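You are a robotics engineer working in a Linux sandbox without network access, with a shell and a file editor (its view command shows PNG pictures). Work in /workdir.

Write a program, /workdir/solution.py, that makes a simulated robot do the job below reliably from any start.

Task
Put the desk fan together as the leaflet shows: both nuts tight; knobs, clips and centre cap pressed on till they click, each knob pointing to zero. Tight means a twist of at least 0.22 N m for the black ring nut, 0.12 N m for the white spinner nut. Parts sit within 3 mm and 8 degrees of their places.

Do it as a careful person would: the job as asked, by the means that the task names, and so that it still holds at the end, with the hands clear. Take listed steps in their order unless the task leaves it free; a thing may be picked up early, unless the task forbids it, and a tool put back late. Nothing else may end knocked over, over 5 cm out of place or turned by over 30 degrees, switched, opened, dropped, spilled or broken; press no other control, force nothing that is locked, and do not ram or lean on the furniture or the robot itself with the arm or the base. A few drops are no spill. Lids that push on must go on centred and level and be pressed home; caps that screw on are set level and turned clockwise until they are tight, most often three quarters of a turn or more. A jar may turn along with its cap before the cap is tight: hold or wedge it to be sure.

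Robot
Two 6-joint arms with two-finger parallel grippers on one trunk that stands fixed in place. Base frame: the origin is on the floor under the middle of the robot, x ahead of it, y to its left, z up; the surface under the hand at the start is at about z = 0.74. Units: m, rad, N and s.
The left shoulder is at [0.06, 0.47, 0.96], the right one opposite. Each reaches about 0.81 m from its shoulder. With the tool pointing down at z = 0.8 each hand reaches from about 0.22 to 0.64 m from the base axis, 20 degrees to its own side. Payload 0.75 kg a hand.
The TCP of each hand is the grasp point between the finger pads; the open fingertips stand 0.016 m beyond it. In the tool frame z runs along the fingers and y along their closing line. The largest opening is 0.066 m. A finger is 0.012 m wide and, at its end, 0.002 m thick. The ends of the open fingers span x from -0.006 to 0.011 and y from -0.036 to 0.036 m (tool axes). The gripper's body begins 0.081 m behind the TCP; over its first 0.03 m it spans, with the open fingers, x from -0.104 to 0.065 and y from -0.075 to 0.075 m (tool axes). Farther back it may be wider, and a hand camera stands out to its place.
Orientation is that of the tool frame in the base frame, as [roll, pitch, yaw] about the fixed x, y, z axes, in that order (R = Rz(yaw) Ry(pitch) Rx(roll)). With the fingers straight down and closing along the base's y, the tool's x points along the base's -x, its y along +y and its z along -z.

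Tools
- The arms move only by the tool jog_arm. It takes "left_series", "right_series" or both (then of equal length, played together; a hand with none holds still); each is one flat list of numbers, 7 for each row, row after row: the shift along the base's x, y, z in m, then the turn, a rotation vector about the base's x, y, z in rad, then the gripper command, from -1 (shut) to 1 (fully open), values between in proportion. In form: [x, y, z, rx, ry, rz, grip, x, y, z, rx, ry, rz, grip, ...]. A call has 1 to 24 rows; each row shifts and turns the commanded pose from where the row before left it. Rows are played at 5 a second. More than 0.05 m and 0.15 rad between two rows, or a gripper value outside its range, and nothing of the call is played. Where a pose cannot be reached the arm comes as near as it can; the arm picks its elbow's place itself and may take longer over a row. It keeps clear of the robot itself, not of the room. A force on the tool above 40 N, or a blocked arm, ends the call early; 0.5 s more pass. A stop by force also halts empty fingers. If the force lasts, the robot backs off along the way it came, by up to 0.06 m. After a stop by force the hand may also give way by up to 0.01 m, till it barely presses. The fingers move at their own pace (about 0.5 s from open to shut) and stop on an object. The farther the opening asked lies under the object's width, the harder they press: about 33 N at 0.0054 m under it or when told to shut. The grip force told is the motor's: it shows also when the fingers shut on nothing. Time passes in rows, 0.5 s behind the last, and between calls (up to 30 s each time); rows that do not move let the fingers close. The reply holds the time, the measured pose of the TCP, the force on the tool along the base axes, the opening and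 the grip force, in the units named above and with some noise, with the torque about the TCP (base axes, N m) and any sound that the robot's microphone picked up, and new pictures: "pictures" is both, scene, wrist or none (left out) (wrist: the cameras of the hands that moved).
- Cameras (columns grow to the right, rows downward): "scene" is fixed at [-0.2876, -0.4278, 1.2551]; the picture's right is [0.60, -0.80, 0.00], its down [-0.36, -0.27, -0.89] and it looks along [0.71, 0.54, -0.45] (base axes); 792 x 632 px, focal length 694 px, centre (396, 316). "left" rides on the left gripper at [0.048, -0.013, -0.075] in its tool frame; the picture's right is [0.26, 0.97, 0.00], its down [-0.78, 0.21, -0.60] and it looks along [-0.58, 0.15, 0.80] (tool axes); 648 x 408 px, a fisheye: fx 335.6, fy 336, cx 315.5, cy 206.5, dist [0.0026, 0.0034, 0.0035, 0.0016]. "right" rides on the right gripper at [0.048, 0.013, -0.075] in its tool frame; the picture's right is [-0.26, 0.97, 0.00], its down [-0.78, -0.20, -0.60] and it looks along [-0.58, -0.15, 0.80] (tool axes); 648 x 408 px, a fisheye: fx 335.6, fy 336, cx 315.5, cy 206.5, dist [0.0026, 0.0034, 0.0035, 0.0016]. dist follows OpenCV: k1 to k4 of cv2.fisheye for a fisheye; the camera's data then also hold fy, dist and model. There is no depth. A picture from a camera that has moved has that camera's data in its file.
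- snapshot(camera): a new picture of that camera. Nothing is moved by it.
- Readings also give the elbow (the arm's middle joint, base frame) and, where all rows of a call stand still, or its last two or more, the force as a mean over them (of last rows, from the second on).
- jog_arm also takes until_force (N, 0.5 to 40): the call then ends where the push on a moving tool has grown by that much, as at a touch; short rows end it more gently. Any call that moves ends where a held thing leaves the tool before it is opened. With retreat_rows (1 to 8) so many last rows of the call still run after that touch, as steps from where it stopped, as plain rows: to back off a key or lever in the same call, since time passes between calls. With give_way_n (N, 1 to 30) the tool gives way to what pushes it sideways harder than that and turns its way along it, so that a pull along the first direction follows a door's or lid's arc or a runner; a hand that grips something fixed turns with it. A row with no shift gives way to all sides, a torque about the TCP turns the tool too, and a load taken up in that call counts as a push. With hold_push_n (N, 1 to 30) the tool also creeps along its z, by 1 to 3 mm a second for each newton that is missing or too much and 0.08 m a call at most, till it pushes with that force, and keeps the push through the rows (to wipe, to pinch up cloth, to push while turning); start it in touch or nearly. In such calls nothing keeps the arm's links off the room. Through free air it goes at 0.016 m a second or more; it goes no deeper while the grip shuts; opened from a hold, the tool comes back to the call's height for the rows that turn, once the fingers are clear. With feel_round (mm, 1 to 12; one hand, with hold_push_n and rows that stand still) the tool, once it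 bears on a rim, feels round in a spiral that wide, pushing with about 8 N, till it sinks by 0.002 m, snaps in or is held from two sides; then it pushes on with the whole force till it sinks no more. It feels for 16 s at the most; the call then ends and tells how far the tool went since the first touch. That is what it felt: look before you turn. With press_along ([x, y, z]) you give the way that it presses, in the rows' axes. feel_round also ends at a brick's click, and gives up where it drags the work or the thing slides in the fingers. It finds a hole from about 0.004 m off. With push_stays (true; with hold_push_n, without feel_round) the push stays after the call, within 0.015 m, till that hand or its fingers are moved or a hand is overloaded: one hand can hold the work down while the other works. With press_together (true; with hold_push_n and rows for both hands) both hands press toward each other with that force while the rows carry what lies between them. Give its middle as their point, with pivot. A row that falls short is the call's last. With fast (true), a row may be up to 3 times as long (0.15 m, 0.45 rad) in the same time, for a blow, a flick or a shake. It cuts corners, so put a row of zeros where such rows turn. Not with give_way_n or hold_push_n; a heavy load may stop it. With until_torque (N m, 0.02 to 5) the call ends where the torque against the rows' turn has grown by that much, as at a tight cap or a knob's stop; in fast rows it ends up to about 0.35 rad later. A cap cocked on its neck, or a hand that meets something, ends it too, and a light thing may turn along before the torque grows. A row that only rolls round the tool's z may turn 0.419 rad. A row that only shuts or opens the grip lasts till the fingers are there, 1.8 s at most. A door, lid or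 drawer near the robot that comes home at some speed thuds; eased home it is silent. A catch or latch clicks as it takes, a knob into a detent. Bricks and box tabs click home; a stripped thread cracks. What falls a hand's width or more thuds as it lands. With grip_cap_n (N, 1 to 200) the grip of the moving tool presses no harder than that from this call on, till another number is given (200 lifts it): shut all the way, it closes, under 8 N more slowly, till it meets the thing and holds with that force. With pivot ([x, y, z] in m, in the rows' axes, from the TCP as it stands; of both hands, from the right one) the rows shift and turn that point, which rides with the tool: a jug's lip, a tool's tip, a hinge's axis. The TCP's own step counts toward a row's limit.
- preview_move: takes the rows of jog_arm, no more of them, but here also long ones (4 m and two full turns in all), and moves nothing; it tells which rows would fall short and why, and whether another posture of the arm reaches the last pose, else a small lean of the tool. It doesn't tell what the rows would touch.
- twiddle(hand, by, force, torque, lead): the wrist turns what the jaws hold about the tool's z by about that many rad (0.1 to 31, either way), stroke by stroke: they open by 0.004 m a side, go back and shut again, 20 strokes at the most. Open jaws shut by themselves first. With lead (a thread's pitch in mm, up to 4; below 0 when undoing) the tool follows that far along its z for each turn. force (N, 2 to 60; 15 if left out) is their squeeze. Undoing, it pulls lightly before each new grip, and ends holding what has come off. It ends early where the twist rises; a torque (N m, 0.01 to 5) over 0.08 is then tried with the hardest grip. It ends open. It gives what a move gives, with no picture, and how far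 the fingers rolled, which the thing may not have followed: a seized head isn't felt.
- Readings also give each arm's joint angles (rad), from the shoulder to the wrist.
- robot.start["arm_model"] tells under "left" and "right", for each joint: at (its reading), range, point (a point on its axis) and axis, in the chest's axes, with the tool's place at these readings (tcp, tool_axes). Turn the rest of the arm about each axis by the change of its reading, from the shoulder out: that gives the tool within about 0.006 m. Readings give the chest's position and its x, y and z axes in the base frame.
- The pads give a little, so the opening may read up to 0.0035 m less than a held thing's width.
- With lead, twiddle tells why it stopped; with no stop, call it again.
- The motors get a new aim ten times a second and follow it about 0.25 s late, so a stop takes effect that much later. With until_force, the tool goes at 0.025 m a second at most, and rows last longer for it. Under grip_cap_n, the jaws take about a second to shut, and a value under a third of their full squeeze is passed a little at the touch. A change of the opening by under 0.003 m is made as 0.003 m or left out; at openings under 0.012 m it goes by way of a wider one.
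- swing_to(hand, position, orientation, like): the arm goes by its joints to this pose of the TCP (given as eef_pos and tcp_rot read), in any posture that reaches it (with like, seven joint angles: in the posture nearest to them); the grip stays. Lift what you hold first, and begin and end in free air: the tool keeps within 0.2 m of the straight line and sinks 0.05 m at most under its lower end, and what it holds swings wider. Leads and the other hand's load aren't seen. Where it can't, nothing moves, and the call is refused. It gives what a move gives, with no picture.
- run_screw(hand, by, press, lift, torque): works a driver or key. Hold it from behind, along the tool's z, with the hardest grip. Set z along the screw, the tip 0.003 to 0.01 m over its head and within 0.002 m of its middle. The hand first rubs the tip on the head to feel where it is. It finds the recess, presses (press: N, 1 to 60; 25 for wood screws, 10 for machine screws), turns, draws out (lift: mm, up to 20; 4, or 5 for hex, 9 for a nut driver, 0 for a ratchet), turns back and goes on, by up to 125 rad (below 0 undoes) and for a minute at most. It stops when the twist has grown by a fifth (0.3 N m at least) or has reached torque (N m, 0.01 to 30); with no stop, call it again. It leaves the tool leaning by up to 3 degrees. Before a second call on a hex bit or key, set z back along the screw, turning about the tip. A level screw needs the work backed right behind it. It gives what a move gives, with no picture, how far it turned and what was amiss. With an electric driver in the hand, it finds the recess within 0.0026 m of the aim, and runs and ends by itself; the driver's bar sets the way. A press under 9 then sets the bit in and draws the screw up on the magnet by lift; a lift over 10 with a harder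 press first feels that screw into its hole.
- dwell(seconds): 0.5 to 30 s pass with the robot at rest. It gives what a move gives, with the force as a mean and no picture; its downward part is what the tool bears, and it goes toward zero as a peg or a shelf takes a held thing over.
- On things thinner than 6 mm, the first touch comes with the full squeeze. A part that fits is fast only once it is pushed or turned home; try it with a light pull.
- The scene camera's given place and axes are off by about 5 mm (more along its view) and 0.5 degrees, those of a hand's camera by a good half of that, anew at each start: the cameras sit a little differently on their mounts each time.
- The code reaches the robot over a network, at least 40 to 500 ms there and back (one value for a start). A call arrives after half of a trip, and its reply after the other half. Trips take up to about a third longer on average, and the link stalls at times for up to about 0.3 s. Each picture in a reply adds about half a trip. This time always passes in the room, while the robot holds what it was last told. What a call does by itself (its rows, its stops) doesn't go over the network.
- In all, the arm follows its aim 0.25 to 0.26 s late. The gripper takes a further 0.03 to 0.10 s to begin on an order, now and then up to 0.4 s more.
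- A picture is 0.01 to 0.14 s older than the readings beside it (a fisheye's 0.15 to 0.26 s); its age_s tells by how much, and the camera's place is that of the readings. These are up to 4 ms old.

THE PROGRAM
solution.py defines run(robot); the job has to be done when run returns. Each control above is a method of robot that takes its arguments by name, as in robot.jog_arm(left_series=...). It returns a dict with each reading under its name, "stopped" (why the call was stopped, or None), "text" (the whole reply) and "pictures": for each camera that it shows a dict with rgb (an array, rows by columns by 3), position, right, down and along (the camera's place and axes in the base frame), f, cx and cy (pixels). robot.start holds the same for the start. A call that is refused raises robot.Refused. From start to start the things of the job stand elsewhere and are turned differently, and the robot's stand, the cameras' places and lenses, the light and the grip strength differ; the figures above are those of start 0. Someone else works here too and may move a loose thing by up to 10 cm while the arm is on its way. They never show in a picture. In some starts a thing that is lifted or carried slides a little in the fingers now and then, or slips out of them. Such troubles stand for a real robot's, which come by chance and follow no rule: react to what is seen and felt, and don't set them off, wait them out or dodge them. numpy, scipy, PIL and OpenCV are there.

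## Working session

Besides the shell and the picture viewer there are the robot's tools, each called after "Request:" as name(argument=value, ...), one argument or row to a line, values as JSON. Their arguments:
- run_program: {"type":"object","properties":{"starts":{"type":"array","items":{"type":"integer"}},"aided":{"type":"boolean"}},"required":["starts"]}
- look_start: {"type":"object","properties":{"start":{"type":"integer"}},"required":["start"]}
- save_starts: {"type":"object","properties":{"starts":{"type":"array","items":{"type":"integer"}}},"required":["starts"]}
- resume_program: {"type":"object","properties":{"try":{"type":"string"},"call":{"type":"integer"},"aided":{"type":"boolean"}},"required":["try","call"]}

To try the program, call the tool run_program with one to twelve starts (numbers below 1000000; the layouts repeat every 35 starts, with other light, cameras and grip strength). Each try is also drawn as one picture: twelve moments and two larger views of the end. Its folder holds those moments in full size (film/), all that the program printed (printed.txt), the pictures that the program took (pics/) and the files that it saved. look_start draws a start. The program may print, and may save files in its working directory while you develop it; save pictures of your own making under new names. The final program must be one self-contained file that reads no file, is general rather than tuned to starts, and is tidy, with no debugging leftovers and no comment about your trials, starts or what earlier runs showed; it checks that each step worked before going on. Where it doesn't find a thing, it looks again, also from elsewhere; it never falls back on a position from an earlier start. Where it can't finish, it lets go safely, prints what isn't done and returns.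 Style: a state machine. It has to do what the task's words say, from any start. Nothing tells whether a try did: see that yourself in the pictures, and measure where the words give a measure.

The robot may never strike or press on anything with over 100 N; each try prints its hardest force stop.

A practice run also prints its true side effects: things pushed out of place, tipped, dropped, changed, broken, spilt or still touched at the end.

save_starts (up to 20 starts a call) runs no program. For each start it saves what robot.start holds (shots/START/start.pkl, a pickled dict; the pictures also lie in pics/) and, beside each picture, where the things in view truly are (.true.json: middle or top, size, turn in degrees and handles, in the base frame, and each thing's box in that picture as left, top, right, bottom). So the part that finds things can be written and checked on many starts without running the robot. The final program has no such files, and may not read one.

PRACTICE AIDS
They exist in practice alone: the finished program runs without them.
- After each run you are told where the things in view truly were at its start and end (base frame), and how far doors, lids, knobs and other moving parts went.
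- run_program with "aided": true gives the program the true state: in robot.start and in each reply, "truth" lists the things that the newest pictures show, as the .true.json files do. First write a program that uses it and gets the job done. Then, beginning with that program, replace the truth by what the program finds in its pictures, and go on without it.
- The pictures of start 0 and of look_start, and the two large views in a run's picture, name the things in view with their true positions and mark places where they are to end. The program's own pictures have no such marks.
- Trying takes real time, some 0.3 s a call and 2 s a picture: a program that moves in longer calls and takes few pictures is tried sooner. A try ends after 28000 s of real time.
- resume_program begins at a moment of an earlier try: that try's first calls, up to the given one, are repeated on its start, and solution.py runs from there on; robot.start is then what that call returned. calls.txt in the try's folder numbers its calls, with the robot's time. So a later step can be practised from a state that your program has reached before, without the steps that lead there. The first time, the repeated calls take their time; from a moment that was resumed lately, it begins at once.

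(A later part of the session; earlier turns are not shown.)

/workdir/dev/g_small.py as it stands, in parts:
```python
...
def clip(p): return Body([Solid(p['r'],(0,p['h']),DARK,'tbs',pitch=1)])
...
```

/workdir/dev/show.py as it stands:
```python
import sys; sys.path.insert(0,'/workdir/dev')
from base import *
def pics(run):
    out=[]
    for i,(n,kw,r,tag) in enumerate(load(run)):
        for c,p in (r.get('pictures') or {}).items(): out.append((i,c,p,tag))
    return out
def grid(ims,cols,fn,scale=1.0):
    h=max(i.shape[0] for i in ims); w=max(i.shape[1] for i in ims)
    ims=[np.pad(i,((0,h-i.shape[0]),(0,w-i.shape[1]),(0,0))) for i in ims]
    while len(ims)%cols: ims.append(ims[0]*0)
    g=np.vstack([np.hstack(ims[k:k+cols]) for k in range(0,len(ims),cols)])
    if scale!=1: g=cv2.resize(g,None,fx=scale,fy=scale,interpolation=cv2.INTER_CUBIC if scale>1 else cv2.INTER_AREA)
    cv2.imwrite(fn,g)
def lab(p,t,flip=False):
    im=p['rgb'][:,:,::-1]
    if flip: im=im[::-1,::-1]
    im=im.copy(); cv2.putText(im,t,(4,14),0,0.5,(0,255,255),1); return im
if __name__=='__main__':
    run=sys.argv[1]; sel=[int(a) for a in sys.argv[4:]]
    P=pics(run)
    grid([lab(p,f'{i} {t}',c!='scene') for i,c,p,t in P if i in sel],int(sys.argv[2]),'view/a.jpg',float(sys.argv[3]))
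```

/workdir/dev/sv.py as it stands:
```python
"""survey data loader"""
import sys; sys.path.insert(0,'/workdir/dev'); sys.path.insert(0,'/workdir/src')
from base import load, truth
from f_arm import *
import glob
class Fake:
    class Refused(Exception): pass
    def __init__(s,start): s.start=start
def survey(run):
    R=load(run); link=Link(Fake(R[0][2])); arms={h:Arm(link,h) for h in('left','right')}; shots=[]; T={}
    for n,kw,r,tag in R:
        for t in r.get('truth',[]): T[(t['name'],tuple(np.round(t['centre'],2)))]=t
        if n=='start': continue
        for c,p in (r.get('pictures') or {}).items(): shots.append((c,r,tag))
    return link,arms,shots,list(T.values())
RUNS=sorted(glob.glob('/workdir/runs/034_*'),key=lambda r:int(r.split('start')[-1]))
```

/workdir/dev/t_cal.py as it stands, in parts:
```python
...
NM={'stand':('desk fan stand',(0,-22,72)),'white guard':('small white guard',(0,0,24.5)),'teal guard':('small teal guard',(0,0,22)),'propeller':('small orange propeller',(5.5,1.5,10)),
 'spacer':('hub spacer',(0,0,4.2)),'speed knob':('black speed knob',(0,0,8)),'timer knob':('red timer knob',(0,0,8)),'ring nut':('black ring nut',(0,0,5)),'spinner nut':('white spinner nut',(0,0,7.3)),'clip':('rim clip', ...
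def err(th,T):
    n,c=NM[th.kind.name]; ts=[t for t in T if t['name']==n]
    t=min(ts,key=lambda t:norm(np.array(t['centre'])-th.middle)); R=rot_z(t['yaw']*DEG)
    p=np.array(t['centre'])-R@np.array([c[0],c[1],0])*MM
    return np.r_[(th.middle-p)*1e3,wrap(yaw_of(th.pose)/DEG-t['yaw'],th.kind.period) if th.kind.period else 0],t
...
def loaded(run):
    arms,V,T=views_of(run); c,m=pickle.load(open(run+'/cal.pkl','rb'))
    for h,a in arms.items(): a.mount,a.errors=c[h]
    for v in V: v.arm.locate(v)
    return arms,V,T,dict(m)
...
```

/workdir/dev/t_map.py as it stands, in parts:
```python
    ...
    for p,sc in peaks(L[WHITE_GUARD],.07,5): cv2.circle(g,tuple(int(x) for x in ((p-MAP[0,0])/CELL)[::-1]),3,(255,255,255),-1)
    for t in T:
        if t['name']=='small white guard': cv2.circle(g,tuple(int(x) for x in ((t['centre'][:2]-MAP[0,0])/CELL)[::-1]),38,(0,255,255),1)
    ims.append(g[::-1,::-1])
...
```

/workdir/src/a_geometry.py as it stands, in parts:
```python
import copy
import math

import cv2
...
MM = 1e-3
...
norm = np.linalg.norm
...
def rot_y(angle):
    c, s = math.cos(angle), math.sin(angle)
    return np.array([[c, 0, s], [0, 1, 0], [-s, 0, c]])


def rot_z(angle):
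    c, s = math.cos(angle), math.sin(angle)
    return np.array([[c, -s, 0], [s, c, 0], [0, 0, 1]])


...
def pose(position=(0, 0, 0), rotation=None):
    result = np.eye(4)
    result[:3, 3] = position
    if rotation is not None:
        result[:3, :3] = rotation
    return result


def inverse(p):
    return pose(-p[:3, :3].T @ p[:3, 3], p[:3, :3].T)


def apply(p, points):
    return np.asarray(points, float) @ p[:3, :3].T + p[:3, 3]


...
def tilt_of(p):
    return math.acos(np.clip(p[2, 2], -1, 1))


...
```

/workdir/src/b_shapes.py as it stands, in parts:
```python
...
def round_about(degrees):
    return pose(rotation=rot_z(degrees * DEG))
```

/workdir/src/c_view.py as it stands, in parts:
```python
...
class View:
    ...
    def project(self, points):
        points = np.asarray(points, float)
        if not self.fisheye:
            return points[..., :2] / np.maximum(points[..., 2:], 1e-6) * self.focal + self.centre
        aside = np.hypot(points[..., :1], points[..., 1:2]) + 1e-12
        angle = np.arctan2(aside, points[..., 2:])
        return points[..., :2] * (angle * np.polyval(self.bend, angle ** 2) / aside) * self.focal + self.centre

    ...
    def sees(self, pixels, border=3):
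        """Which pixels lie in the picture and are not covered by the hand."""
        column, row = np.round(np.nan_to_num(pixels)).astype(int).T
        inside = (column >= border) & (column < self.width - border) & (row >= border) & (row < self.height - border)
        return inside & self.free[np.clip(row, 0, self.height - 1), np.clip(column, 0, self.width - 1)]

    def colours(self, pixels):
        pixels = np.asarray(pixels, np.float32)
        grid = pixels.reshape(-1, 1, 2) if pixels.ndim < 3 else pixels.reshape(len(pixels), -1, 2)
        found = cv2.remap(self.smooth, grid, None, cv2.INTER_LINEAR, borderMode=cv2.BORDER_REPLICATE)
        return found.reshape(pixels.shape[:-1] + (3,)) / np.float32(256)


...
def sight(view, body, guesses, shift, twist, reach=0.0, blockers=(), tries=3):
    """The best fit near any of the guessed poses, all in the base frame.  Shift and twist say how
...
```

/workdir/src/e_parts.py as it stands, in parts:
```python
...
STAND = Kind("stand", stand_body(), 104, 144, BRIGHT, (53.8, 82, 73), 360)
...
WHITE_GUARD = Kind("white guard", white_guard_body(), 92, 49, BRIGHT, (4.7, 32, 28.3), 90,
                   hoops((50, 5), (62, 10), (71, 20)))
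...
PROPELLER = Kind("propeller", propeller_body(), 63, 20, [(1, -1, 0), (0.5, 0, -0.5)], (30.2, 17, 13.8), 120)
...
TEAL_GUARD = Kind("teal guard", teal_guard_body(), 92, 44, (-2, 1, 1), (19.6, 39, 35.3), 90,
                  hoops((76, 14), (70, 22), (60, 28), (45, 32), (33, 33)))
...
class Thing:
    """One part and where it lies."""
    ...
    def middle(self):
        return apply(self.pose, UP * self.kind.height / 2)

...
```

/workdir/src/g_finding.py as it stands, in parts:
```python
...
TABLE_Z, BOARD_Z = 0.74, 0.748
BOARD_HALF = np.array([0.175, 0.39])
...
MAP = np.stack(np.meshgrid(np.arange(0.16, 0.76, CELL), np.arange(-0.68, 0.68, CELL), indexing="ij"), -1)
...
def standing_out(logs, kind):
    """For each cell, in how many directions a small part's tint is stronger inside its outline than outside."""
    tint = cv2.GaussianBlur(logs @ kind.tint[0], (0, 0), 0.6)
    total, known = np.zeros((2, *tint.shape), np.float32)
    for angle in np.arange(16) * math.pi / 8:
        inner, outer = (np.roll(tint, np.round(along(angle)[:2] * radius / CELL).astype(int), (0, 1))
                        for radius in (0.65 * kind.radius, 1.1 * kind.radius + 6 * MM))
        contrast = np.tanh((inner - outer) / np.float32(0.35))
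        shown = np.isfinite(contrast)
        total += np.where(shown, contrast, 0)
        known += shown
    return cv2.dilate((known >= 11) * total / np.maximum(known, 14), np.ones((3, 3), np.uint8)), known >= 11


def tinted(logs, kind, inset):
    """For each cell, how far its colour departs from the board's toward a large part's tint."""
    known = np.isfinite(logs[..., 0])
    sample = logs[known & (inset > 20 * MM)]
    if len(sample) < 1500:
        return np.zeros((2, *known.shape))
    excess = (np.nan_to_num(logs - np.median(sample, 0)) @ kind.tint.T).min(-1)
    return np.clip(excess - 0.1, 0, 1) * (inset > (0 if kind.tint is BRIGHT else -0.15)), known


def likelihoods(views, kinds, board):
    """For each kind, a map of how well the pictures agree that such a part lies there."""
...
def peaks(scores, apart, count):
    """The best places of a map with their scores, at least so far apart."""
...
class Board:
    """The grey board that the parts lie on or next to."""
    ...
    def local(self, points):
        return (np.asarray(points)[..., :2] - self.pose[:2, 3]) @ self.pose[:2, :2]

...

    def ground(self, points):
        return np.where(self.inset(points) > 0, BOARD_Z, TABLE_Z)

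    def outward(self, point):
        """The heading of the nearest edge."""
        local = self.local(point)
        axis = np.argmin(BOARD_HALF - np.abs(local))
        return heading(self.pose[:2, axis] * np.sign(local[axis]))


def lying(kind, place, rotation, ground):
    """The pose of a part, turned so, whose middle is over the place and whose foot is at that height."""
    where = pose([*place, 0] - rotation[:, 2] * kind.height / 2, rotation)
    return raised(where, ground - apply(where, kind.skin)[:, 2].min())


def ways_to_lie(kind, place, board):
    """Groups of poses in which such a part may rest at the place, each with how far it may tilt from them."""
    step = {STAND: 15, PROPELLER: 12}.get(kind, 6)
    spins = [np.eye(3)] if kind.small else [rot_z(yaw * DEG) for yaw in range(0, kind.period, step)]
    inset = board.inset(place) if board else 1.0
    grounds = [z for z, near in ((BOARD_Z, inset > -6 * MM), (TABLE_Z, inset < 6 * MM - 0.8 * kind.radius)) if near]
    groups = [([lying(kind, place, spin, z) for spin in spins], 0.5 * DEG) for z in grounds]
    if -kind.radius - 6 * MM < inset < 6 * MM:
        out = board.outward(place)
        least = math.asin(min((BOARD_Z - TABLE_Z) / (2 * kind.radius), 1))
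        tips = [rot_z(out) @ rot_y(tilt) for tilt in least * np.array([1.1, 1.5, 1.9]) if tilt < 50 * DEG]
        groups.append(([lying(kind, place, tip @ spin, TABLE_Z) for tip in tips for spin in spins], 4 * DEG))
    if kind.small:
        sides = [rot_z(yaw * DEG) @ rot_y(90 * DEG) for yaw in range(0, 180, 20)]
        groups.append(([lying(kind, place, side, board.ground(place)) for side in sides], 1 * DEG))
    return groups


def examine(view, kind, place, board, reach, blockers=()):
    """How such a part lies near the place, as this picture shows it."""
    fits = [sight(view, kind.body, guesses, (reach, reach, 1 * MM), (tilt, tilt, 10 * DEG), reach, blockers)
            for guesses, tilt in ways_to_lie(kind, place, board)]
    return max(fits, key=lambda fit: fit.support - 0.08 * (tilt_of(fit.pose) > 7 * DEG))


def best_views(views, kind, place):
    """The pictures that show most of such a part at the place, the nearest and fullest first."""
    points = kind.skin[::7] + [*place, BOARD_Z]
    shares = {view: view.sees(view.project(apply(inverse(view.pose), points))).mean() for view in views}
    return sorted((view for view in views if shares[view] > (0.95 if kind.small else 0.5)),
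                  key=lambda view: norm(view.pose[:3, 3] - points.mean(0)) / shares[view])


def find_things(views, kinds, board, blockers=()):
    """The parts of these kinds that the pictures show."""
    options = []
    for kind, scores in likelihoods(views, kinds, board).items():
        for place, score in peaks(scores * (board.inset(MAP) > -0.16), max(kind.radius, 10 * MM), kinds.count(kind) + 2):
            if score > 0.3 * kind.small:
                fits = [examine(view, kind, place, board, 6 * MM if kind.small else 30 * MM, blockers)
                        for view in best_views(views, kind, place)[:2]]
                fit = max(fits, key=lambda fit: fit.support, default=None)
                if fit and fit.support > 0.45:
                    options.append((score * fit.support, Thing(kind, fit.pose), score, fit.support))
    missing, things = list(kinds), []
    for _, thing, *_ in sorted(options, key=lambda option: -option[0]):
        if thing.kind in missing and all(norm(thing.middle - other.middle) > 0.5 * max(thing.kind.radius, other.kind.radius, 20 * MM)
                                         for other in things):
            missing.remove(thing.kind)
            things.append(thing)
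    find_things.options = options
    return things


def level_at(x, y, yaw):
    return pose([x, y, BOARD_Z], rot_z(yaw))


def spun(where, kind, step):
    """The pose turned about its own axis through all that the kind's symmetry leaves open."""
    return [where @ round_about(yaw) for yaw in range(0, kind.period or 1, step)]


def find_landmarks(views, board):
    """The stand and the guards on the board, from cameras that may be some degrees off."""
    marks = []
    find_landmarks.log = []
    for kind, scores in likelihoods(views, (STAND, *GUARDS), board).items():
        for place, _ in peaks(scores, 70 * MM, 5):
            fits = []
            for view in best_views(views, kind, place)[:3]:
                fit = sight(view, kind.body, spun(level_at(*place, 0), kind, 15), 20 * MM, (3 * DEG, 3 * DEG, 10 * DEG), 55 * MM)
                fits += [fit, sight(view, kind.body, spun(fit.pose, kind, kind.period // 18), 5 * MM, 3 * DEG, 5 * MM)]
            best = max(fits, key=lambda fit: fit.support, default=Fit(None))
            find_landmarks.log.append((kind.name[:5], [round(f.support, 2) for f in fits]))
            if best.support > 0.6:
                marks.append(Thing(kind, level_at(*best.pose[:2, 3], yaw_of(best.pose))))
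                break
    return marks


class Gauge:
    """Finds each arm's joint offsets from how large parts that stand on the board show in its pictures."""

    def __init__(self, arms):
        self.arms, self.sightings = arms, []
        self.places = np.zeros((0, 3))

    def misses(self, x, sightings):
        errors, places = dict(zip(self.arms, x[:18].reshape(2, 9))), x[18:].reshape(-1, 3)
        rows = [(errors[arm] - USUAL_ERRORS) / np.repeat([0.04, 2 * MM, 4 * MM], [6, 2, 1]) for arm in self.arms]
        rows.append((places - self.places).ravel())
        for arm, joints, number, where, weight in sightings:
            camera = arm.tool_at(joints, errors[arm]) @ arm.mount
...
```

View /workdir/view/a.jpg

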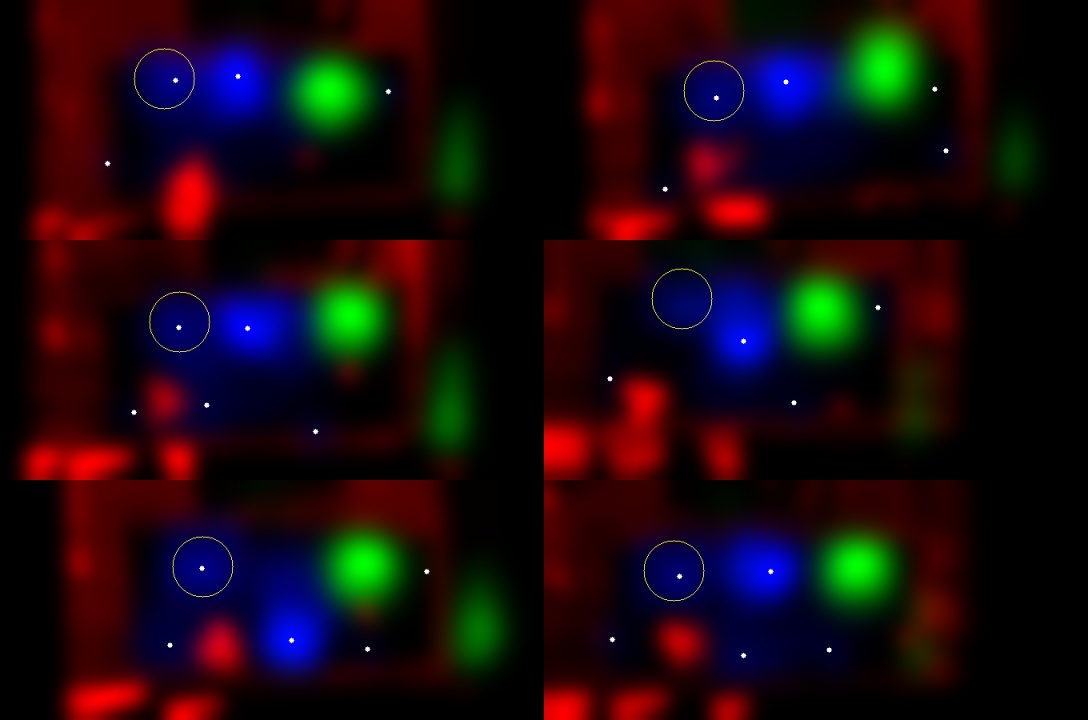

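```bash
cd /workdir; python3 - <<'E'
s=open('src/g_finding.py').read()
s=s.replace('''    return np.clip(excess - 0.1, 0, 1) *''','''    if kind is WHITE_GUARD:
        excess = cv2.morphologyEx(np.clip(excess, -0.3, 1), cv2.MORPH_TOPHAT, np.ones((4, 4), np.uint8)) * (excess > 0.2)
    return np.clip(excess - 0.1, 0, 1) *''')
open('src/g_finding.py','w').write(s)
E
cd dev; (python3 t_cal.py 0 > /tmp/o0 2>&1 &  python3 t_cal.py 1 > /tmp/o1 2>&1; wait); cat /tmp/o0 /tmp/o1 | tr -d "'" | sed 's/change.*t /t /' | grep -v survey
cat > t_find.py <<'E'
from t_cal import *
ALL=[STAND,SPEED_KNOB,TIMER_KNOB,WHITE_GUARD,RING_NUT,SPACER,PROPELLER,SPINNER_NUT,TEAL_GUARD,CAP]+[CLIP]*4
def go(run):
    arms,V,T,marks=loaded(run); t0=time.time(); board=Board(V); marks=[Thing(k,marks[k.name]) for k in ALL if k.name in marks]
    things=find_things(V,[k for k in ALL if k not in [m.kind for m in marks]],board,[(m.kind.body,m.pose) for m in marks])
    print(run[-7:],'found',len(things)+len(marks),'t',round(time.time()-t0))
    for _,th,score,sup in find_things.options:
        e,t=err(th,T); ok=norm(e[:2])<20
        if (th in things)!=ok or ok and (abs(e[2])>3 or abs(tilt_of(th.pose)/DEG-t['tilt'])>7 or sup<0.6 or score<0.5 and th.kind.small): print('   ','TAKEN' if th in things else 'left ',th.kind.name,th.middle*1e3,'score',round(score,2),'sup',round(sup,2),'err',e,'tilt',round(tilt_of(th.pose)/DEG),t['tilt'])
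    for k in set(ALL):
        if sum(th.kind is k for th in things+marks)<ALL.count(k): print('    MISSING',k.name,[(t['centre'],t['tilt']) for t in T if t['name']==NM[k.name][0]])
    pickle.dump((board.pose,[(th.kind.name,th.pose) for th in things+marks]),open(run+'/things.pkl','wb'))
if __name__=='__main__':
    for run in RUNS[int(sys.argv[1])::2]: go(run)
E
(python3 t_find.py 0 > /tmp/o0 2>&1 &  python3 t_find.py 1 > /tmp/o1 2>&1; wait); cat /tmp/o0 /tmp/o1
```

```text
_start0 [(stand, 0.77), (white, 0.88), (teal , 0.76)]
   all    [18, 7] [-1.7 -0.8 -0.6] [ 0.7 -1.4 -1.1] [-3.4 -2.4 -0.2] t 2.0 9.0 5.0 8.0
_start4 [(stand, 0.73), (white, 0.87), (teal , 0.73)]
   all    [23, 5] [5.  5.  0.5] [2.6 4.6 0.8] [8.9 3.6 1.2] t 2.0 9.0 6.0 9.0
start12 [(stand, 0.73), (white, 0.82), (teal , 0.81)]
   all    [16, 9] [-3.2  0.   0.2] [-2.8  0.4  0.1] [-2.7 -0.3  0.3] t 1.0 9.0 6.0 8.0
start18 [(stand, 0.7), (white, 0.86), (teal , 0.83)]
   all    [12, 15] [5.3 7.1 0.1] [3.4 6.3 0.6] [8.9 5.3 0.6] t 1.0 8.0 7.0 9.0
start25 [(stand, 0.65), (white, 0.6), (teal , 0.75)]
   all    [16, 10] [ -6.  -12.2  -0.6] [ -2.9 -12.7  -1.1] [ -9.2 -13.4  -0.6] t 1.0 8.0 6.0 10.0
start32 [(stand, 0.79), (white, 0.87), (teal , 0.77)]
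   all    [14, 9] [-2.5 -2.1  0.2] [-1.7 -2.1 -0.5] [-0.9 -1.5 -0.5] t 1.0 8.0 6.0 8.0
_start2 [(stand, 0.77), (white, 0.74), (teal , 0.79)]
   all    [9, 25] [-2.5  0.  -0.2] [-2.  -0.1  0.2] [-2.2 -1.   0.4] t 2.0 9.0 6.0 12.0
_start7 [(stand, 0.82), (white, 0.87), (teal , 0.8)]
   all    [17, 21] [-4.9  1.  -0.1] [-4.   0.3 -0.1] [-4.5 -0.5  0.3] t 1.0 8.0 5.0 15.0
start14 [(stand, 0.77), (white, 0.84), (teal , 0.8)]
   all    [16, 21] [-1.3  2.1  0.3] [-2.2  3.4  0.4] [1.  2.7 0.3] t 1.0 8.0 5.0 16.0
start22 [(stand, 0.77), (white, 0.86), (teal , 0.75)]
   all    [16, 14] [ 5.9 -1.5 -0.5] [ 8.7 -1.7 -0.6] [ 4.  -2.6 -0.8] t 1.0 9.0 7.0 9.0
start30 [(stand, 0.75), (white, 0.84), (teal , 0.79)]
   all    [18, 12] [3.1 2.7 0.1] [2.1 2.8 0.3] [5.4 1.1 0.6] t 2.0 9.0 7.0 10.0
start33 [(stand, 0.76), (white, 0.83), (teal , 0.8)]
   all    [27, 4] [  5.2 -13.8  -1.5] [  8.3 -12.7  -0.7] [  3.1 -16.4  -1.6] t 1.0 8.0 5.0 11.0
_start0 found 14 t 22
    TAKEN speed knob [754.8 -53.8 753.1] score 1.75 sup 0.54 err [483.8 -39.8  -0.9  77.7] tilt 90 31
    TAKEN timer knob [ 753.6 -191.8  753. ] score 0.87 sup 0.65 err [ 390.6 -113.8   -3.  -132.2] tilt 90 0
    left  timer knob [362.7 -77.  755.7] score 0.84 sup 0.65 err [  -0.3    1.    -0.3 -148.9] tilt 0 0
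    TAKEN ring nut [756.5 132.2 760.3] score 1.52 sup 0.61 err [ 184.5 -298.8    7.3    0. ] tilt 90 0
    TAKEN spinner nut [755.2 113.6 752. ] score 1.33 sup 0.45 err [ 371.2 -333.4   -1.     0. ] tilt 90 30
    TAKEN centre cap [757.3 191.6 758.9] score 2.1 sup 0.62 err [233.3 477.6   3.9   0. ] tilt 90 0
    TAKEN clip [769.7 124.4 746.8] score 2.08 sup 0.55 err [419.7   8.4  -7.2   0. ] tilt 90 0
    TAKEN clip [755.7 -45.1 746.2] score 2.0 sup 0.68 err [402.7  74.9  -7.8   0. ] tilt 90 0
    TAKEN clip [766.2 580.8 746.7] score 1.96 sup 0.62 err [416.2 464.8  -7.3   0. ] tilt 0 0
    TAKEN clip [767.3 -63.7 746.4] score 1.96 sup 0.55 err [414.3  56.3  -7.6   0. ] tilt 90 0
_start4 found 14 t 24
    TAKEN speed knob [748.9  94.1 748.1] score 1.3 sup 0.5 err [477.9 -32.9  -5.9  13.3] tilt 0 34
    TAKEN timer knob [760.7  17.7 753.2] score 1.02 sup 0.7 err [393.7 234.7  -2.8  48.4] tilt 90 0
    left  timer knob [ 377.2 -215.2  755.6] score 0.83 sup 0.84 err [10.2  1.8 -0.4 -5.4] tilt 0 0
    TAKEN ring nut [750.6  22.6 760.1] score 1.48 sup 0.62 err [ 429.6 -462.4    7.1    0. ] tilt 89 0
    TAKEN spinner nut [756.4  81.4 751.8] score 1.47 sup 0.64 err [ 373.4 -446.6   -3.2    0. ] tilt 90 0
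    TAKEN centre cap [753.2 368.2 759.1] score 2.03 sup 0.47 err [428.2 408.2   4.1   0. ] tilt 90 0
    TAKEN clip [756.8 100.8 746.2] score 2.27 sup 0.83 err [311.8 131.8  -7.8   0. ] tilt 90 0
    TAKEN clip [760.4 -17.4 746.5] score 2.22 sup 0.6 err [315.4  13.6  -7.5   0. ] tilt 0 0
    TAKEN clip [768.4 -55.5 746.6] score 1.94 sup 0.73 err [323.4 -24.5  -7.4   0. ] tilt 0 0
    TAKEN clip [747.6 336.4 745.8] score 1.61 sup 0.52 err [324.6 137.4  -8.2   0. ] tilt 0 0
start12 found 14 t 24
    TAKEN speed knob [749.4 124.3 753. ] score 1.72 sup 0.56 err [367.4   3.3  -3.  -59.6] tilt 90 0
    TAKEN timer knob [758.6  16.6 753.2] score 1.09 sup 0.73 err [ 440.6  -28.4   -2.8 -108.5] tilt 90 0
    left  timer knob [315.4  44.9 760.7] score 0.83 sup 0.81 err [ -2.6  -0.1   4.7 -81.4] tilt 90 0
    TAKEN ring nut [765.7 110.6 760.7] score 1.74 sup 0.67 err [ 246.7 -307.4    7.7    0. ] tilt 90 0
    TAKEN spinner nut [742.4  44.8 747. ] score 1.9 sup 0.69 err [ 350.4 -124.2   -8.     0. ] tilt 0 0
    TAKEN centre cap [743.1  51.9 759.1] score 1.49 sup 0.74 err [373.1 224.9   4.1   0. ] tilt 90 0
    TAKEN clip [749.2 -43.  745.8] score 2.55 sup 0.58 err [173.2 215.   -8.2   0. ] tilt 90 0
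    TAKEN clip [764.  585.5 746.7] score 2.17 sup 0.6 err [313.  603.5  -7.3   0. ] tilt 0 0
    TAKEN clip [760.6  33.4 746.4] score 1.95 sup 0.77 err [309.6  51.4  -7.6   0. ] tilt 90 0
    TAKEN clip [754.6 134.3 746. ] score 1.89 sup 0.6 err [303.6 152.3  -8.    0. ] tilt 90 0
start18 found 14 t 22
    TAKEN speed knob [763.1 188.3 753.3] score 1.2 sup 0.56 err [460.1 399.3  -2.7 -84.3] tilt 90 0
    TAKEN timer knob [ 751.7 -100.2  752.9] score 1.47 sup 0.68 err [462.7 -88.2  -3.1 109.8] tilt 90 0
    left  timer knob [295.3  -7.2 755.9] score 0.79 sup 0.92 err [ 6.3  4.8 -0.1  4.3] tilt 0 0
    TAKEN ring nut [757.  114.2 745.2] score 2.19 sup 0.49 err [ 184.  -150.8   -7.8    0. ] tilt 0 0
    TAKEN spinner nut [747.4  84.  747.3] score 2.89 sup 0.53 err [ 203.4 -247.    -7.7    0. ] tilt 0 0
    TAKEN centre cap [756.5  79.  759.5] score 2.03 sup 0.56 err [373.5 439.    4.5   0. ] tilt 90 0
    TAKEN clip [757.4 124.8 746.1] score 2.39 sup 0.58 err [435.4 238.8  -7.9   0. ] tilt 90 0
    TAKEN clip [771.4 491.2 746.6] score 2.28 sup 0.66 err [449.4 605.2  -7.4   0. ] tilt 90 0
    TAKEN clip [755.3  16.2 746.2] score 2.03 sup 0.64 err [342.3 268.2  -7.8   0. ] tilt 90 0
    TAKEN clip [771.1 449.4 746.8] score 1.95 sup 0.72 err [449.1 563.4  -7.2   0. ] tilt 0 0
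start25 found 14 t 23
    TAKEN speed knob [ 757.4 -235.2  753.2] score 1.0 sup 0.72 err [ 233.4 -669.2   -2.8  -31.2] tilt 90 0
    left  speed knob [526.8 421.2 755.4] score 0.83 sup 0.86 err [  2.8 -12.8  -0.6  -5. ] tilt 0 0
    TAKEN timer knob [ 428.2 -217.   760.9] score 0.87 sup 0.83 err [ -8.8 -10.    4.9  60. ] tilt 90 0
    TAKEN spinner nut [ 752.3 -174.6  751.9] score 1.01 sup 0.74 err [ 408.3 -530.6   -3.1    0. ] tilt 90 0
    TAKEN centre cap [765.8 531.  759.4] score 0.88 sup 0.57 err [487.8 659.    5.4   0. ] tilt 90 22
    TAKEN clip [770.2 522.7 746.8] score 1.74 sup 0.65 err [373.2 533.7  -7.2   0. ] tilt 0 0
    TAKEN clip [ 765.  -120.3  746.5] score 1.58 sup 0.54 err [ 368.  -109.3   -7.5    0. ] tilt 0 0
    TAKEN clip [771.1 564.4 746.7] score 1.48 sup 0.7 err [374.1 575.4  -7.3   0. ] tilt 90 0
    TAKEN clip [765.  -63.  746.5] score 1.35 sup 0.46 err [368.  -52.   -7.5   0. ] tilt 0 0
start32 found 13 t 20
    TAKEN speed knob [770.4 156.5 753.9] score 1.71 sup 0.65 err [221.4 196.5  -2.1  60.7] tilt 90 0
    TAKEN timer knob [758.  -55.2 753.1] score 1.23 sup 0.67 err [391.  234.8  -2.9 -21.3] tilt 90 0
    left  timer knob [ 364.2 -291.7  755.7] score 0.79 sup 0.63 err [ -2.8  -1.7  -0.3 -97.3] tilt 0 0
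    TAKEN ring nut [745.6 -48.6 760. ] score 2.37 sup 0.54 err [ 134.6 -471.6    7.     0. ] tilt 90 0
    TAKEN spinner nut [745.2   1.6 746.9] score 1.97 sup 0.57 err [ 259.2 -443.4   -8.1    0. ] tilt 0 0
    TAKEN clip [ 765.9 -169.9  746.5] score 2.93 sup 0.59 err [179.9  96.1  -7.5   0. ] tilt 0 0
    TAKEN clip [ 770.3 -134.3  746.7] score 2.89 sup 0.62 err [184.3 131.7  -7.3   0. ] tilt 90 0
    TAKEN clip [751.9 -39.4 746.1] score 2.79 sup 0.57 err [165.9 226.6  -7.9   0. ] tilt 0 0
    TAKEN clip [759.7 537.1 746.2] score 2.21 sup 0.65 err [319.7 414.1  -7.8   0. ] tilt 90 0
    MISSING centre cap [([0.304, -0.301, 0.755], 0)]
_start2 found 14 t 27
    TAKEN speed knob [ 755.1 -366.   748.2] score 1.04 sup 0.66 err [ 450.1  -89.    -7.8 -152.8] tilt 0 0
    TAKEN timer knob [376.9  35.3 760.5] score 0.89 sup 0.86 err [ -2.1  -2.7   4.5 179.4] tilt 90 0
    TAKEN ring nut [ 748.  -360.1  760.1] score 0.9 sup 0.62 err [ 438.  -559.1    7.1    0. ] tilt 90 0
    TAKEN propeller [619.  241.6 752.7] score 0.31 sup 0.9 err [-3.9 -1.6 -4.3  1.4] tilt 11 11
    TAKEN spinner nut [ 753.6 -328.4  751.9] score 1.17 sup 0.71 err [ 317.6 -504.4   -3.1    0. ] tilt 90 0
    TAKEN centre cap [ 745.7 -377.8  758.7] score 1.42 sup 0.63 err [457.7 -10.8   3.7   0. ] tilt 90 0
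    TAKEN clip [ 757.4 -236.3  746.4] score 1.82 sup 0.63 err [298.4  58.7  -7.6   0. ] tilt 0 0
    TAKEN clip [760.7 382.4 746.4] score 1.54 sup 0.71 err [481.7 397.4  -7.6   0. ] tilt 0 0
    TAKEN clip [ 758.6 -316.7  746.3] score 1.45 sup 0.76 err [299.6 -21.7  -7.7   0. ] tilt 90 0
    TAKEN clip [761.2 -26.3 746.6] score 1.11 sup 0.86 err [302.2 268.7  -7.4   0. ] tilt 90 0
_start7 found 14 t 25
    TAKEN speed knob [ 746.  -152.9  747.9] score 1.18 sup 0.47 err [ 438.  -506.9   -5.1  -56.6] tilt 0 29
    TAKEN timer knob [378.3  82.9 760.7] score 0.91 sup 0.83 err [ -5.7  -0.1   4.7 -59.9] tilt 91 0
    TAKEN spinner nut [757.9 -74.1 752. ] score 1.36 sup 0.74 err [ 325.9 -418.1   -3.     0. ] tilt 90 0
    TAKEN centre cap [ 743.7 -125.8  758.7] score 1.4 sup 0.5 err [422.7 172.2   3.7   0. ] tilt 90 0
    TAKEN clip [761.3 483.7 746.4] score 1.88 sup 0.71 err [412.3 720.7  -7.6   0. ] tilt 0 0
    TAKEN clip [754.5 109.7 746.1] score 1.69 sup 0.55 err [204.5 444.7  -7.9   0. ] tilt 0 0
    TAKEN clip [ 770.8 -180.8  746.8] score 1.45 sup 0.6 err [220.8 154.2  -7.2   0. ] tilt 90 0
    TAKEN clip [761.7 441.7 746.4] score 1.3 sup 0.74 err [412.7 678.7  -7.6   0. ] tilt 0 0
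start14 found 13 t 24
    TAKEN speed knob [628.4  35.7 760.4] score 0.95 sup 0.8 err [-5.6  3.7  4.4 87.8] tilt 90 0
    TAKEN ring nut [761.7 120.3 745.5] score 1.48 sup 0.6 err [ 133.7 -229.7   -7.5    0. ] tilt 0 0
    TAKEN spinner nut [173.6 -11.1 747.7] score 0.9 sup 0.65 err [-234.4 -301.1   -7.3    0. ] tilt 0 0
    TAKEN centre cap [ 751.9 -104.6  758.9] score 2.47 sup 0.47 err [420.9 141.4   3.9   0. ] tilt 90 0
    TAKEN clip [766.7 489.  746.6] score 2.23 sup 0.69 err [261.7 434.   -7.4   0. ] tilt 0 0
    TAKEN clip [767.2 446.7 746.6] score 1.72 sup 0.74 err [262.2 391.7  -7.4   0. ] tilt 0 0
    TAKEN clip [762.9 521.5 746.3] score 1.11 sup 0.57 err [257.9 466.5  -7.7   0. ] tilt 90 0
    MISSING clip [([0.505, 0.055, 0.754], 0), ([0.446, -0.402, 0.754], 0), ([0.407, -0.191, 0.754], 0), ([0.597, -0.114, 0.754], 0)]
start22 found 13 t 25
    TAKEN speed knob [756.4 121.1 753.2] score 1.34 sup 0.58 err [ 407.4 -324.9   -0.8 -131.1] tilt 90 33
    TAKEN timer knob [ 272.9 -158.   752.8] score 0.79 sup 0.73 err [  4.9   2.   -0.2 167.2] tilt 90 24
    TAKEN ring nut [750.9 122.9 744.8] score 1.64 sup 0.61 err [ 157.9 -321.1   -7.2    0. ] tilt 0 21
    TAKEN centre cap [746.5 -35.8 758.7] score 1.88 sup 0.45 err [394.5 271.2   3.7   0. ] tilt 90 0
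    TAKEN clip [751.2 -68.4 746. ] score 1.83 sup 0.63 err [372.2 -50.4  -8.    0. ] tilt 90 0
    TAKEN clip [ 761.2 -202.9  746.5] score 1.83 sup 0.57 err [ 382.2 -184.9   -7.5    0. ] tilt 0 0
    TAKEN clip [757.9 130.4 746.3] score 1.58 sup 0.65 err [401.9  36.4  -7.7   0. ] tilt 0 0
    TAKEN clip [743.4  26.9 745.5] score 1.54 sup 0.47 err [364.4  44.9  -8.5   0. ] tilt 90 0
    MISSING spinner nut [([0.3, 0.387, 0.755], 0)]
start30 found 14 t 22
    TAKEN speed knob [765.7 -55.2 748.4] score 2.41 sup 0.51 err [390.7 -81.2  -7.6  66.9] tilt 0 0
    TAKEN timer knob [ 349.1 -247.7  760.8] score 0.82 sup 0.78 err [  7.1   0.3   4.8 -11.5] tilt 90 0
    TAKEN ring nut [750.4 -39.1 760. ] score 2.87 sup 0.49 err [ 457.4 -488.1    9.     0. ] tilt 90 17
    TAKEN spinner nut [745.9 -99.6 751.7] score 2.69 sup 0.51 err [ 343.9 -514.6   -3.3    0. ] tilt 90 0
    TAKEN centre cap [765.5 554.3 759.6] score 1.34 sup 0.52 err [446.5 674.3   4.6   0. ] tilt 90 0
    TAKEN clip [759.6 -63.7 746.2] score 4.35 sup 0.6 err [106.6  26.3   0.2   0. ] tilt 90 180
    TAKEN clip [752.2 -35.8 746. ] score 3.62 sup 0.5 err [99.2 54.2  0.   0. ] tilt 90 180
    TAKEN clip [770.3 588.7 746.9] score 2.04 sup 0.6 err [117.3 678.7   0.9   0. ] tilt 0 180
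    TAKEN clip [769.7 546.1 746.8] score 1.66 sup 0.63 err [116.7 636.1   0.8   0. ] tilt 0 180
start33 found 14 t 20
    TAKEN speed knob [758.9  54.7 753.1] score 2.24 sup 0.65 err [ 261.9 -381.3   -2.9 -163.5] tilt 90 0
    TAKEN ring nut [754.5  61.9 760.3] score 2.2 sup 0.49 err [ 147.5 -473.1    7.3    0. ] tilt 90 0
    TAKEN spinner nut [751.7 118.2 747.1] score 2.24 sup 0.54 err [317.7 -58.8  -7.9   0. ] tilt 0 0
    TAKEN centre cap [741.2 432.4 758.8] score 2.35 sup 0.6 err [416.2 390.4   5.8   0. ] tilt 90 20
    TAKEN clip [748.6  65.2 745.9] score 3.78 sup 0.69 err [258.6 -24.8  -8.1   0. ] tilt 90 0
    TAKEN clip [763.5  83.8 746.4] score 3.2 sup 0.49 err [273.5  -6.2  -7.6   0. ] tilt 0 0
    TAKEN clip [765.5 181.2 746.4] score 2.84 sup 0.61 err [275.5  91.2  -7.6   0. ] tilt 0 0
    TAKEN clip [757.1 217.4 746.2] score 2.64 sup 0.48 err [267.1 127.4  -7.8   0. ] tilt 0 0
```

```bash
cd /workdir; python3 - <<'E'
s=open('src/g_finding.py').read()
s=s.replace("    return cv2.dilate((known >= 11) * total / np.maximum(known, 14), np.ones((3, 3), np.uint8)), known >= 11",
"""    enough = known >= 11
    return enough * cv2.dilate(enough * total / np.maximum(known, 14), np.ones((3, 3), np.uint8)), enough""")
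a=s.index('def examine('); b=s.index('def best_views(')
s=s[:a]+'''def spun(where, kind, step):
    """The pose turned about its own axis through all that the kind's symmetry leaves open."""
    return [where @ round_about(yaw) for yaw in range(0, kind.period or 1, step)]


def pointed(view, where):
    """A knob's pose, turned so that its y runs along the light mark on its top."""
    turns = spun(where, SPEED_KNOB, 5)
    mark = np.linspace((0, 3, 16), (0, 9.5, 16), 6) * MM
    pixels = np.array([view.project(apply(inverse(view.pose) @ turned, mark)) for turned in turns])
    light = view.colours(pixels)[..., 1] * view.sees(pixels.reshape(-1, 2)).reshape(pixels.shape[:2])
    return turns[np.argmax(light.mean(1))]


def pin_down(view, kind, guesses, shift, twist, reach=0.0, blockers=()):
    """Like sight, and with a second search for the turn about the axis where small marks alone show it."""
    fit = sight(view, kind.body, guesses, shift, twist, reach, blockers)
    if kind in KNOBS:
        return sight(view, kind.body, [pointed(view, fit.pose)], shift, twist, 0.0, blockers)
    if kind.small or not reach:
        return fit
    again = sight(view, kind.body, spun(fit.pose, kind, kind.period // 18), shift, twist, 5 * MM, blockers)
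    return max(fit, again, key=lambda fit: fit.support)


def examine(views, kind, place, board, reach, blockers=()):
    """How such a part lies near the place, as these pictures show it."""
    options = []
    for guesses, tilt, odds in ways_to_lie(kind, place, board):
        fits = [pin_down(view, kind, guesses, (reach, reach, 1 * MM), (tilt, tilt, 10 * DEG), reach, blockers) for view in views]
        options.append((np.mean([fit.support for fit in fits]) * odds, max(fits, key=lambda fit: fit.support)))
    return max(options, key=lambda option: option[0])[1]


'''+s[b:]
a=s.index('def ways_to_lie('); b=s.index('def spun(')
s=s[:a]+'''def ways_to_lie(kind, place, board):
    """Groups of poses in which such a part may rest at the place, each with how far it may tilt
    from them and how likely it is."""
    spins = [rot_z(yaw * DEG) for yaw in range(0, 1 if kind.small else kind.period, 15)]
    inset = board.inset(place)
    grounds = [z for z, near in ((BOARD_Z, inset > -6 * MM), (TABLE_Z, inset < 6 * MM - 0.8 * kind.radius)) if near]
    groups = [([lying(kind, place, spin, z) for spin in spins], 0.5 * DEG, 1.0) for z in grounds]
    if -kind.radius - 6 * MM < inset < 6 * MM:
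        out = board.outward(place)
        least = math.asin(min((BOARD_Z - TABLE_Z) / (2 * kind.radius), 1))
        tips = [rot_z(out) @ rot_y(tilt) for tilt in least * np.array([1.1, 1.5, 1.9]) if tilt < 50 * DEG]
        groups.append(([lying(kind, place, tip @ spin, TABLE_Z) for tip in tips for spin in spins], 4 * DEG, 0.93))
    if kind.small:
        sides = [rot_z(yaw * DEG) @ rot_y(90 * DEG) for yaw in range(0, 180, 20)]
        groups.append(([lying(kind, place, side, board.ground(place)) for side in sides], 1 * DEG, 0.85))
    return groups


'''+s[b:]
a=s.index('def spun(',s.index('def level_at')); b=s.index('def find_landmarks')
s=s[:a]+s[b:]
s=s.replace('''            fits = []
            for view in best_views(views, kind, place)[:3]:
                fit = sight(view, kind.body, spun(level_at(*place, 0), kind, 15), 20 * MM, (3 * DEG, 3 * DEG, 10 * DEG), 55 * MM)
                fits += [fit, sight(view, kind.body, spun(fit.pose, kind, kind.period // 18), 5 * MM, 3 * DEG, 5 * MM)]
''','''            fits = [pin_down(view, kind, spun(level_at(*place, 0), kind, 15), 20 * MM, (3 * DEG, 3 * DEG, 10 * DEG), 55 * MM)
                    for view in best_views(views, kind, place)[:3]]
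''').replace("best.support > 0.6:","best.support > 0.56:")
s=s.replace('''peaks(scores * (board.inset(MAP) > -0.16), max(kind.radius, 10 * MM), kinds.count(kind) + 2):
            if score > 0.3 * kind.small:
                fits = [examine(view, kind, place, board, 6 * MM if kind.small else 30 * MM, blockers)
                        for view in best_views(views, kind, place)[:2]]
                fit = max(fits, key=lambda fit: fit.support, default=None)
                if fit and fit.support > 0.45:''','''peaks(scores * board.near(MAP), max(kind.radius, 10 * MM), kinds.count(kind) + 3):
            showing = best_views(views, kind, place)[:3]
            if showing and score > 0.3 * kind.small:
                fit = examine(showing, kind, place, board, 6 * MM if kind.small else 30 * MM, blockers)
                if fit.support > 0.5:''')
s=s.replace('''    def ground(self, points):''','''    def near(self, points):
        """Which points lie on the board or beside it, short of the leaflet behind."""
        return (self.inset(points) > -0.16) & (np.abs(self.local(points)[..., 0]) < BOARD_HALF[0] + 0.04)

    def ground(self, points):''')
open('src/g_finding.py','w').write(s)
E
cd dev; (python3 t_find.py 0 > /tmp/o0 2>&1 &  python3 t_find.py 1 > /tmp/o1 2>&1; wait); cat /tmp/o0 /tmp/o1 | cut -c1-170 | head -90
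```

```text
_start0 found 14 t 44
_start4 found 14 t 41
start12 found 13 t 38
    TAKEN spinner nut [ 370.5 -172.4  755.5] score 0.76 sup 0.89 err [ -21.5 -341.4    0.5    0. ] tilt 0 0
    left  spinner nut [388.5 170.6 755.4] score 0.74 sup 0.86 err [-3.5  1.6  0.4  0. ] tilt 0 0
    left  centre cap [ 368.9 -171.3  754.2] score 0.74 sup 0.92 err [-1.1  1.7 -0.8  0. ] tilt 0 0
    MISSING centre cap [([0.37, -0.173, 0.755], 0)]
start18 found 14 t 38
start25 found 14 t 38
    TAKEN spinner nut [563.  249.3 760.1] score 0.64 sup 0.74 err [ 219.  -106.7    5.1    0. ] tilt 90 0
    TAKEN centre cap [ 272.7 -136.3  750.8] score 0.86 sup 0.86 err [-5.3 -8.3 -3.2  0. ] tilt 16 22
    TAKEN clip [612.9 440.4 746.3] score 0.79 sup 0.63 err [215.9 451.4  -7.7   0. ] tilt 90 0
start32 found 14 t 42
    TAKEN spinner nut [491.5 446.  747.3] score 0.87 sup 0.72 err [ 5.5  1.  -7.7  0. ] tilt 0 0
_start2 found 14 t 51
    TAKEN propeller [619.3 241.3 752.4] score 0.31 sup 0.9 err [-3.7 -1.9 -4.6  1.2] tilt 11 11
_start7 found 14 t 48
    TAKEN spinner nut [ 318.6 -311.3  755.4] score 0.87 sup 0.74 err [-113.4 -655.3    0.4    0. ] tilt 0 0
    left  spinner nut [427.7 345.2 755. ] score 0.81 sup 0.78 err [-4.3  1.2 -0.   0. ] tilt 0 0
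start14 found 14 t 44
start22 found 14 t 40
    TAKEN ring nut [606.2 441.7 748.9] score 0.92 sup 0.93 err [13.2 -2.3 -3.1  0. ] tilt 20 21
    TAKEN spinner nut [ 355.9 -314.2  755.1] score 0.8 sup 0.82 err [  55.9 -701.2    0.1    0. ] tilt 0 0
    left  spinner nut [311.  388.2 755.2] score 0.74 sup 0.79 err [11.   1.2  0.2  0. ] tilt 0 0
    left  centre cap [ 355.  -307.9  755.1] score 0.79 sup 0.79 err [ 3.  -0.9  0.1  0. ] tilt 0 0
    TAKEN centre cap [564.7 548.4 758.9] score 0.64 sup 0.53 err [212.7 855.4   3.9   0. ] tilt 90 0
start30 found 14 t 42
    TAKEN clip [657.7 -85.8 746.3] score 0.83 sup 0.86 err [4.7 4.2 0.3 0. ] tilt 90 180
start33 found 14 t 39
    TAKEN clip [625.7 540.2 754.3] score 0.82 sup 0.68 err [229.7 319.2   0.3   0. ] tilt 90 0
```

```bash
cd /workdir; python3 - <<'E'
s=open('src/g_finding.py').read()
a=s.index('def find_things('); b=s.index('def level_at(')
s=s[:a]+'''def find_things(views, kinds, board, known=()):
    """The parts of these kinds that the pictures show besides those that are known."""
    blockers = [(thing.kind.body, thing.pose) for thing in known if not thing.kind.small]
    options = []
    for kind, scores in likelihoods(views, kinds, board).items():
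        places = (peak for peak in peaks(scores * board.near(MAP), max(kind.radius, 10 * MM), 30)
                  if not any(thing.covers(peak[0]) for thing in known))
        for place, score in itertools.islice(places, kinds.count(kind) + 4):
            showing = best_views(views, kind, place)[:3]
            if showing and score > 0.3 * kind.small:
                fit = examine(showing, kind, place, board, 6 * MM if kind.small else 30 * MM, blockers)
                options.append((Thing(kind, fit.pose), fit.support, score))
    find_things.options = options
    sure = [thing for thing, support, _ in options if support > 0.68]
    missing, things = list(kinds), []
    for thing, support, _ in sorted(options, key=lambda option: -option[1] * option[2]):
        rivals = things + [other for other in sure if other.kind.radius > thing.kind.radius + 5 * MM]
        if support > 0.55 and thing.kind in missing and not any(other.covers(thing.middle) for other in rivals):
            missing.remove(thing.kind)
            things.append(thing)
    return things


'''+s[b:]
open('src/g_finding.py','w').write(s)
s=open('src/a_geometry.py').read()
s=s.replace("import copy\n","import copy\nimport itertools\n")
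open('src/a_geometry.py','w').write(s)
s=open('src/e_parts.py').read()
s+='''
    def covers(self, place):
        """Whether the place lies within its outline or right at it, seen from above."""
        if self.kind is STAND:
            return bool(np.all(np.abs(apply(inverse(self.pose), [*place[:2], 0])[:2] / MM - (0, -22)) < (62, 72)))
        radius = {PROPELLER: 20 * MM, WHITE_GUARD: 70 * MM, TEAL_GUARD: 76 * MM}.get(self.kind, self.kind.radius + 4 * MM)
        return norm(self.middle[:2] - place[:2]) < radius
'''
open('src/e_parts.py','w').write(s)
s=open('dev/t_find.py').read()
s=s.replace("[(m.kind.body,m.pose) for m in marks])","marks)").replace("for _,th,score,sup in","for th,sup,score in")
s=s.replace("ok=norm(e[:2])<20","ok=norm(e[:2])<20\n        if ok and th not in things and any(o.kind is th.kind and norm(o.middle-th.middle)<.015 for o in things): continue")
s=s.replace("""        if sum(th.kind is k for th in things+marks)<ALL.count(k): print('    MISSING',k.name,[(t['centre'],t['tilt']) for t in T if t['name']==NM[k.name][0]])""",
"""        for t in T:
            if t['name']==NM[k.name][0] and not any(th.kind is k and norm(th.middle-t['centre'])<.035 for th in things+marks): print('    MISSING',k.name,t['centre'],t['tilt'])""")
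s=s.replace("    for run in RUNS[int(sys.argv[1])::2]: go(run)","    for run in (RUNS[int(sys.argv[1])::2] if len(sys.argv)<3 else ['/workdir/runs/034_start'+s for s in sys.argv[2:]]): go(run)")
open('dev/t_find.py','w').write(s)
E
cd dev; (python3 t_find.py 0 12 25 32 > /tmp/o0 2>&1 &  python3 t_find.py 1 7 22 33 > /tmp/o1 2>&1; wait); cat /tmp/o0 /tmp/o1 | cut -c1-170 | head -60
```

```text
start12 found 14 t 47
start25 found 14 t 47
    TAKEN centre cap [ 272.7 -136.3  750.8] score 0.86 sup 0.86 err [-5.3 -8.3 -3.2  0. ] tilt 16 22
    TAKEN clip [543.2 568.9 746.6] score 0.62 sup 0.7 err [146.2 579.9  -7.4   0. ] tilt 90 0
    MISSING clip [0.268, -0.071, 0.746] 90
    MISSING stand [0.561, 0.038, 0.82] 0
start32 found 14 t 52
    TAKEN spinner nut [491.5 446.  747.3] score 0.87 sup 0.72 err [ 5.5  1.  -7.7  0. ] tilt 0 0
_start7 found 14 t 59
start22 found 14 t 50
    TAKEN ring nut [606.2 441.7 748.9] score 0.92 sup 0.93 err [13.2 -2.3 -3.1  0. ] tilt 20 21
start33 found 14 t 51
    TAKEN clip [336.8 421.2 746.3] score 0.69 sup 0.59 err [-59.2 200.2  -7.7   0. ] tilt 90 0
    MISSING clip [0.41, -0.178, 0.754] 0
```

```bash
cd /workdir/dev; cat > t_crop.py <<'E'
from t_cal import *
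from show import grid
def crops(s,p,n=8,half=26):
    arms,V,T,marks=loaded(f'/workdir/runs/034_start{s}'); out=[]
    for v in sorted(V,key=lambda v:norm(v.pose[:3,3]-p)):
        px=v.project(apply(inverse(v.pose),[p]))
        if not v.sees(px)[0]: continue
        im=cv2.getRectSubPix((v.smooth/256).astype(np.uint8),(2*half,2*half),tuple(map(float,px[0])))[::-1,::-1,::-1]
        out.append(cv2.resize(im,(156,156),interpolation=cv2.INTER_CUBIC))
    return (out+[np.zeros((156,156,3),np.uint8)]*n)[:n]
ims=crops(25,np.array([.262,-.08,.746]))+crops(33,np.array([.413,-.194,.754]))+crops(30,np.array([.657,-.088,.746]))+crops(32,np.array([.491,.446,.755]))
grid(ims,8,'/workdir/view/a.jpg')
E
python3 t_crop.py
```

```text
(no output)
```

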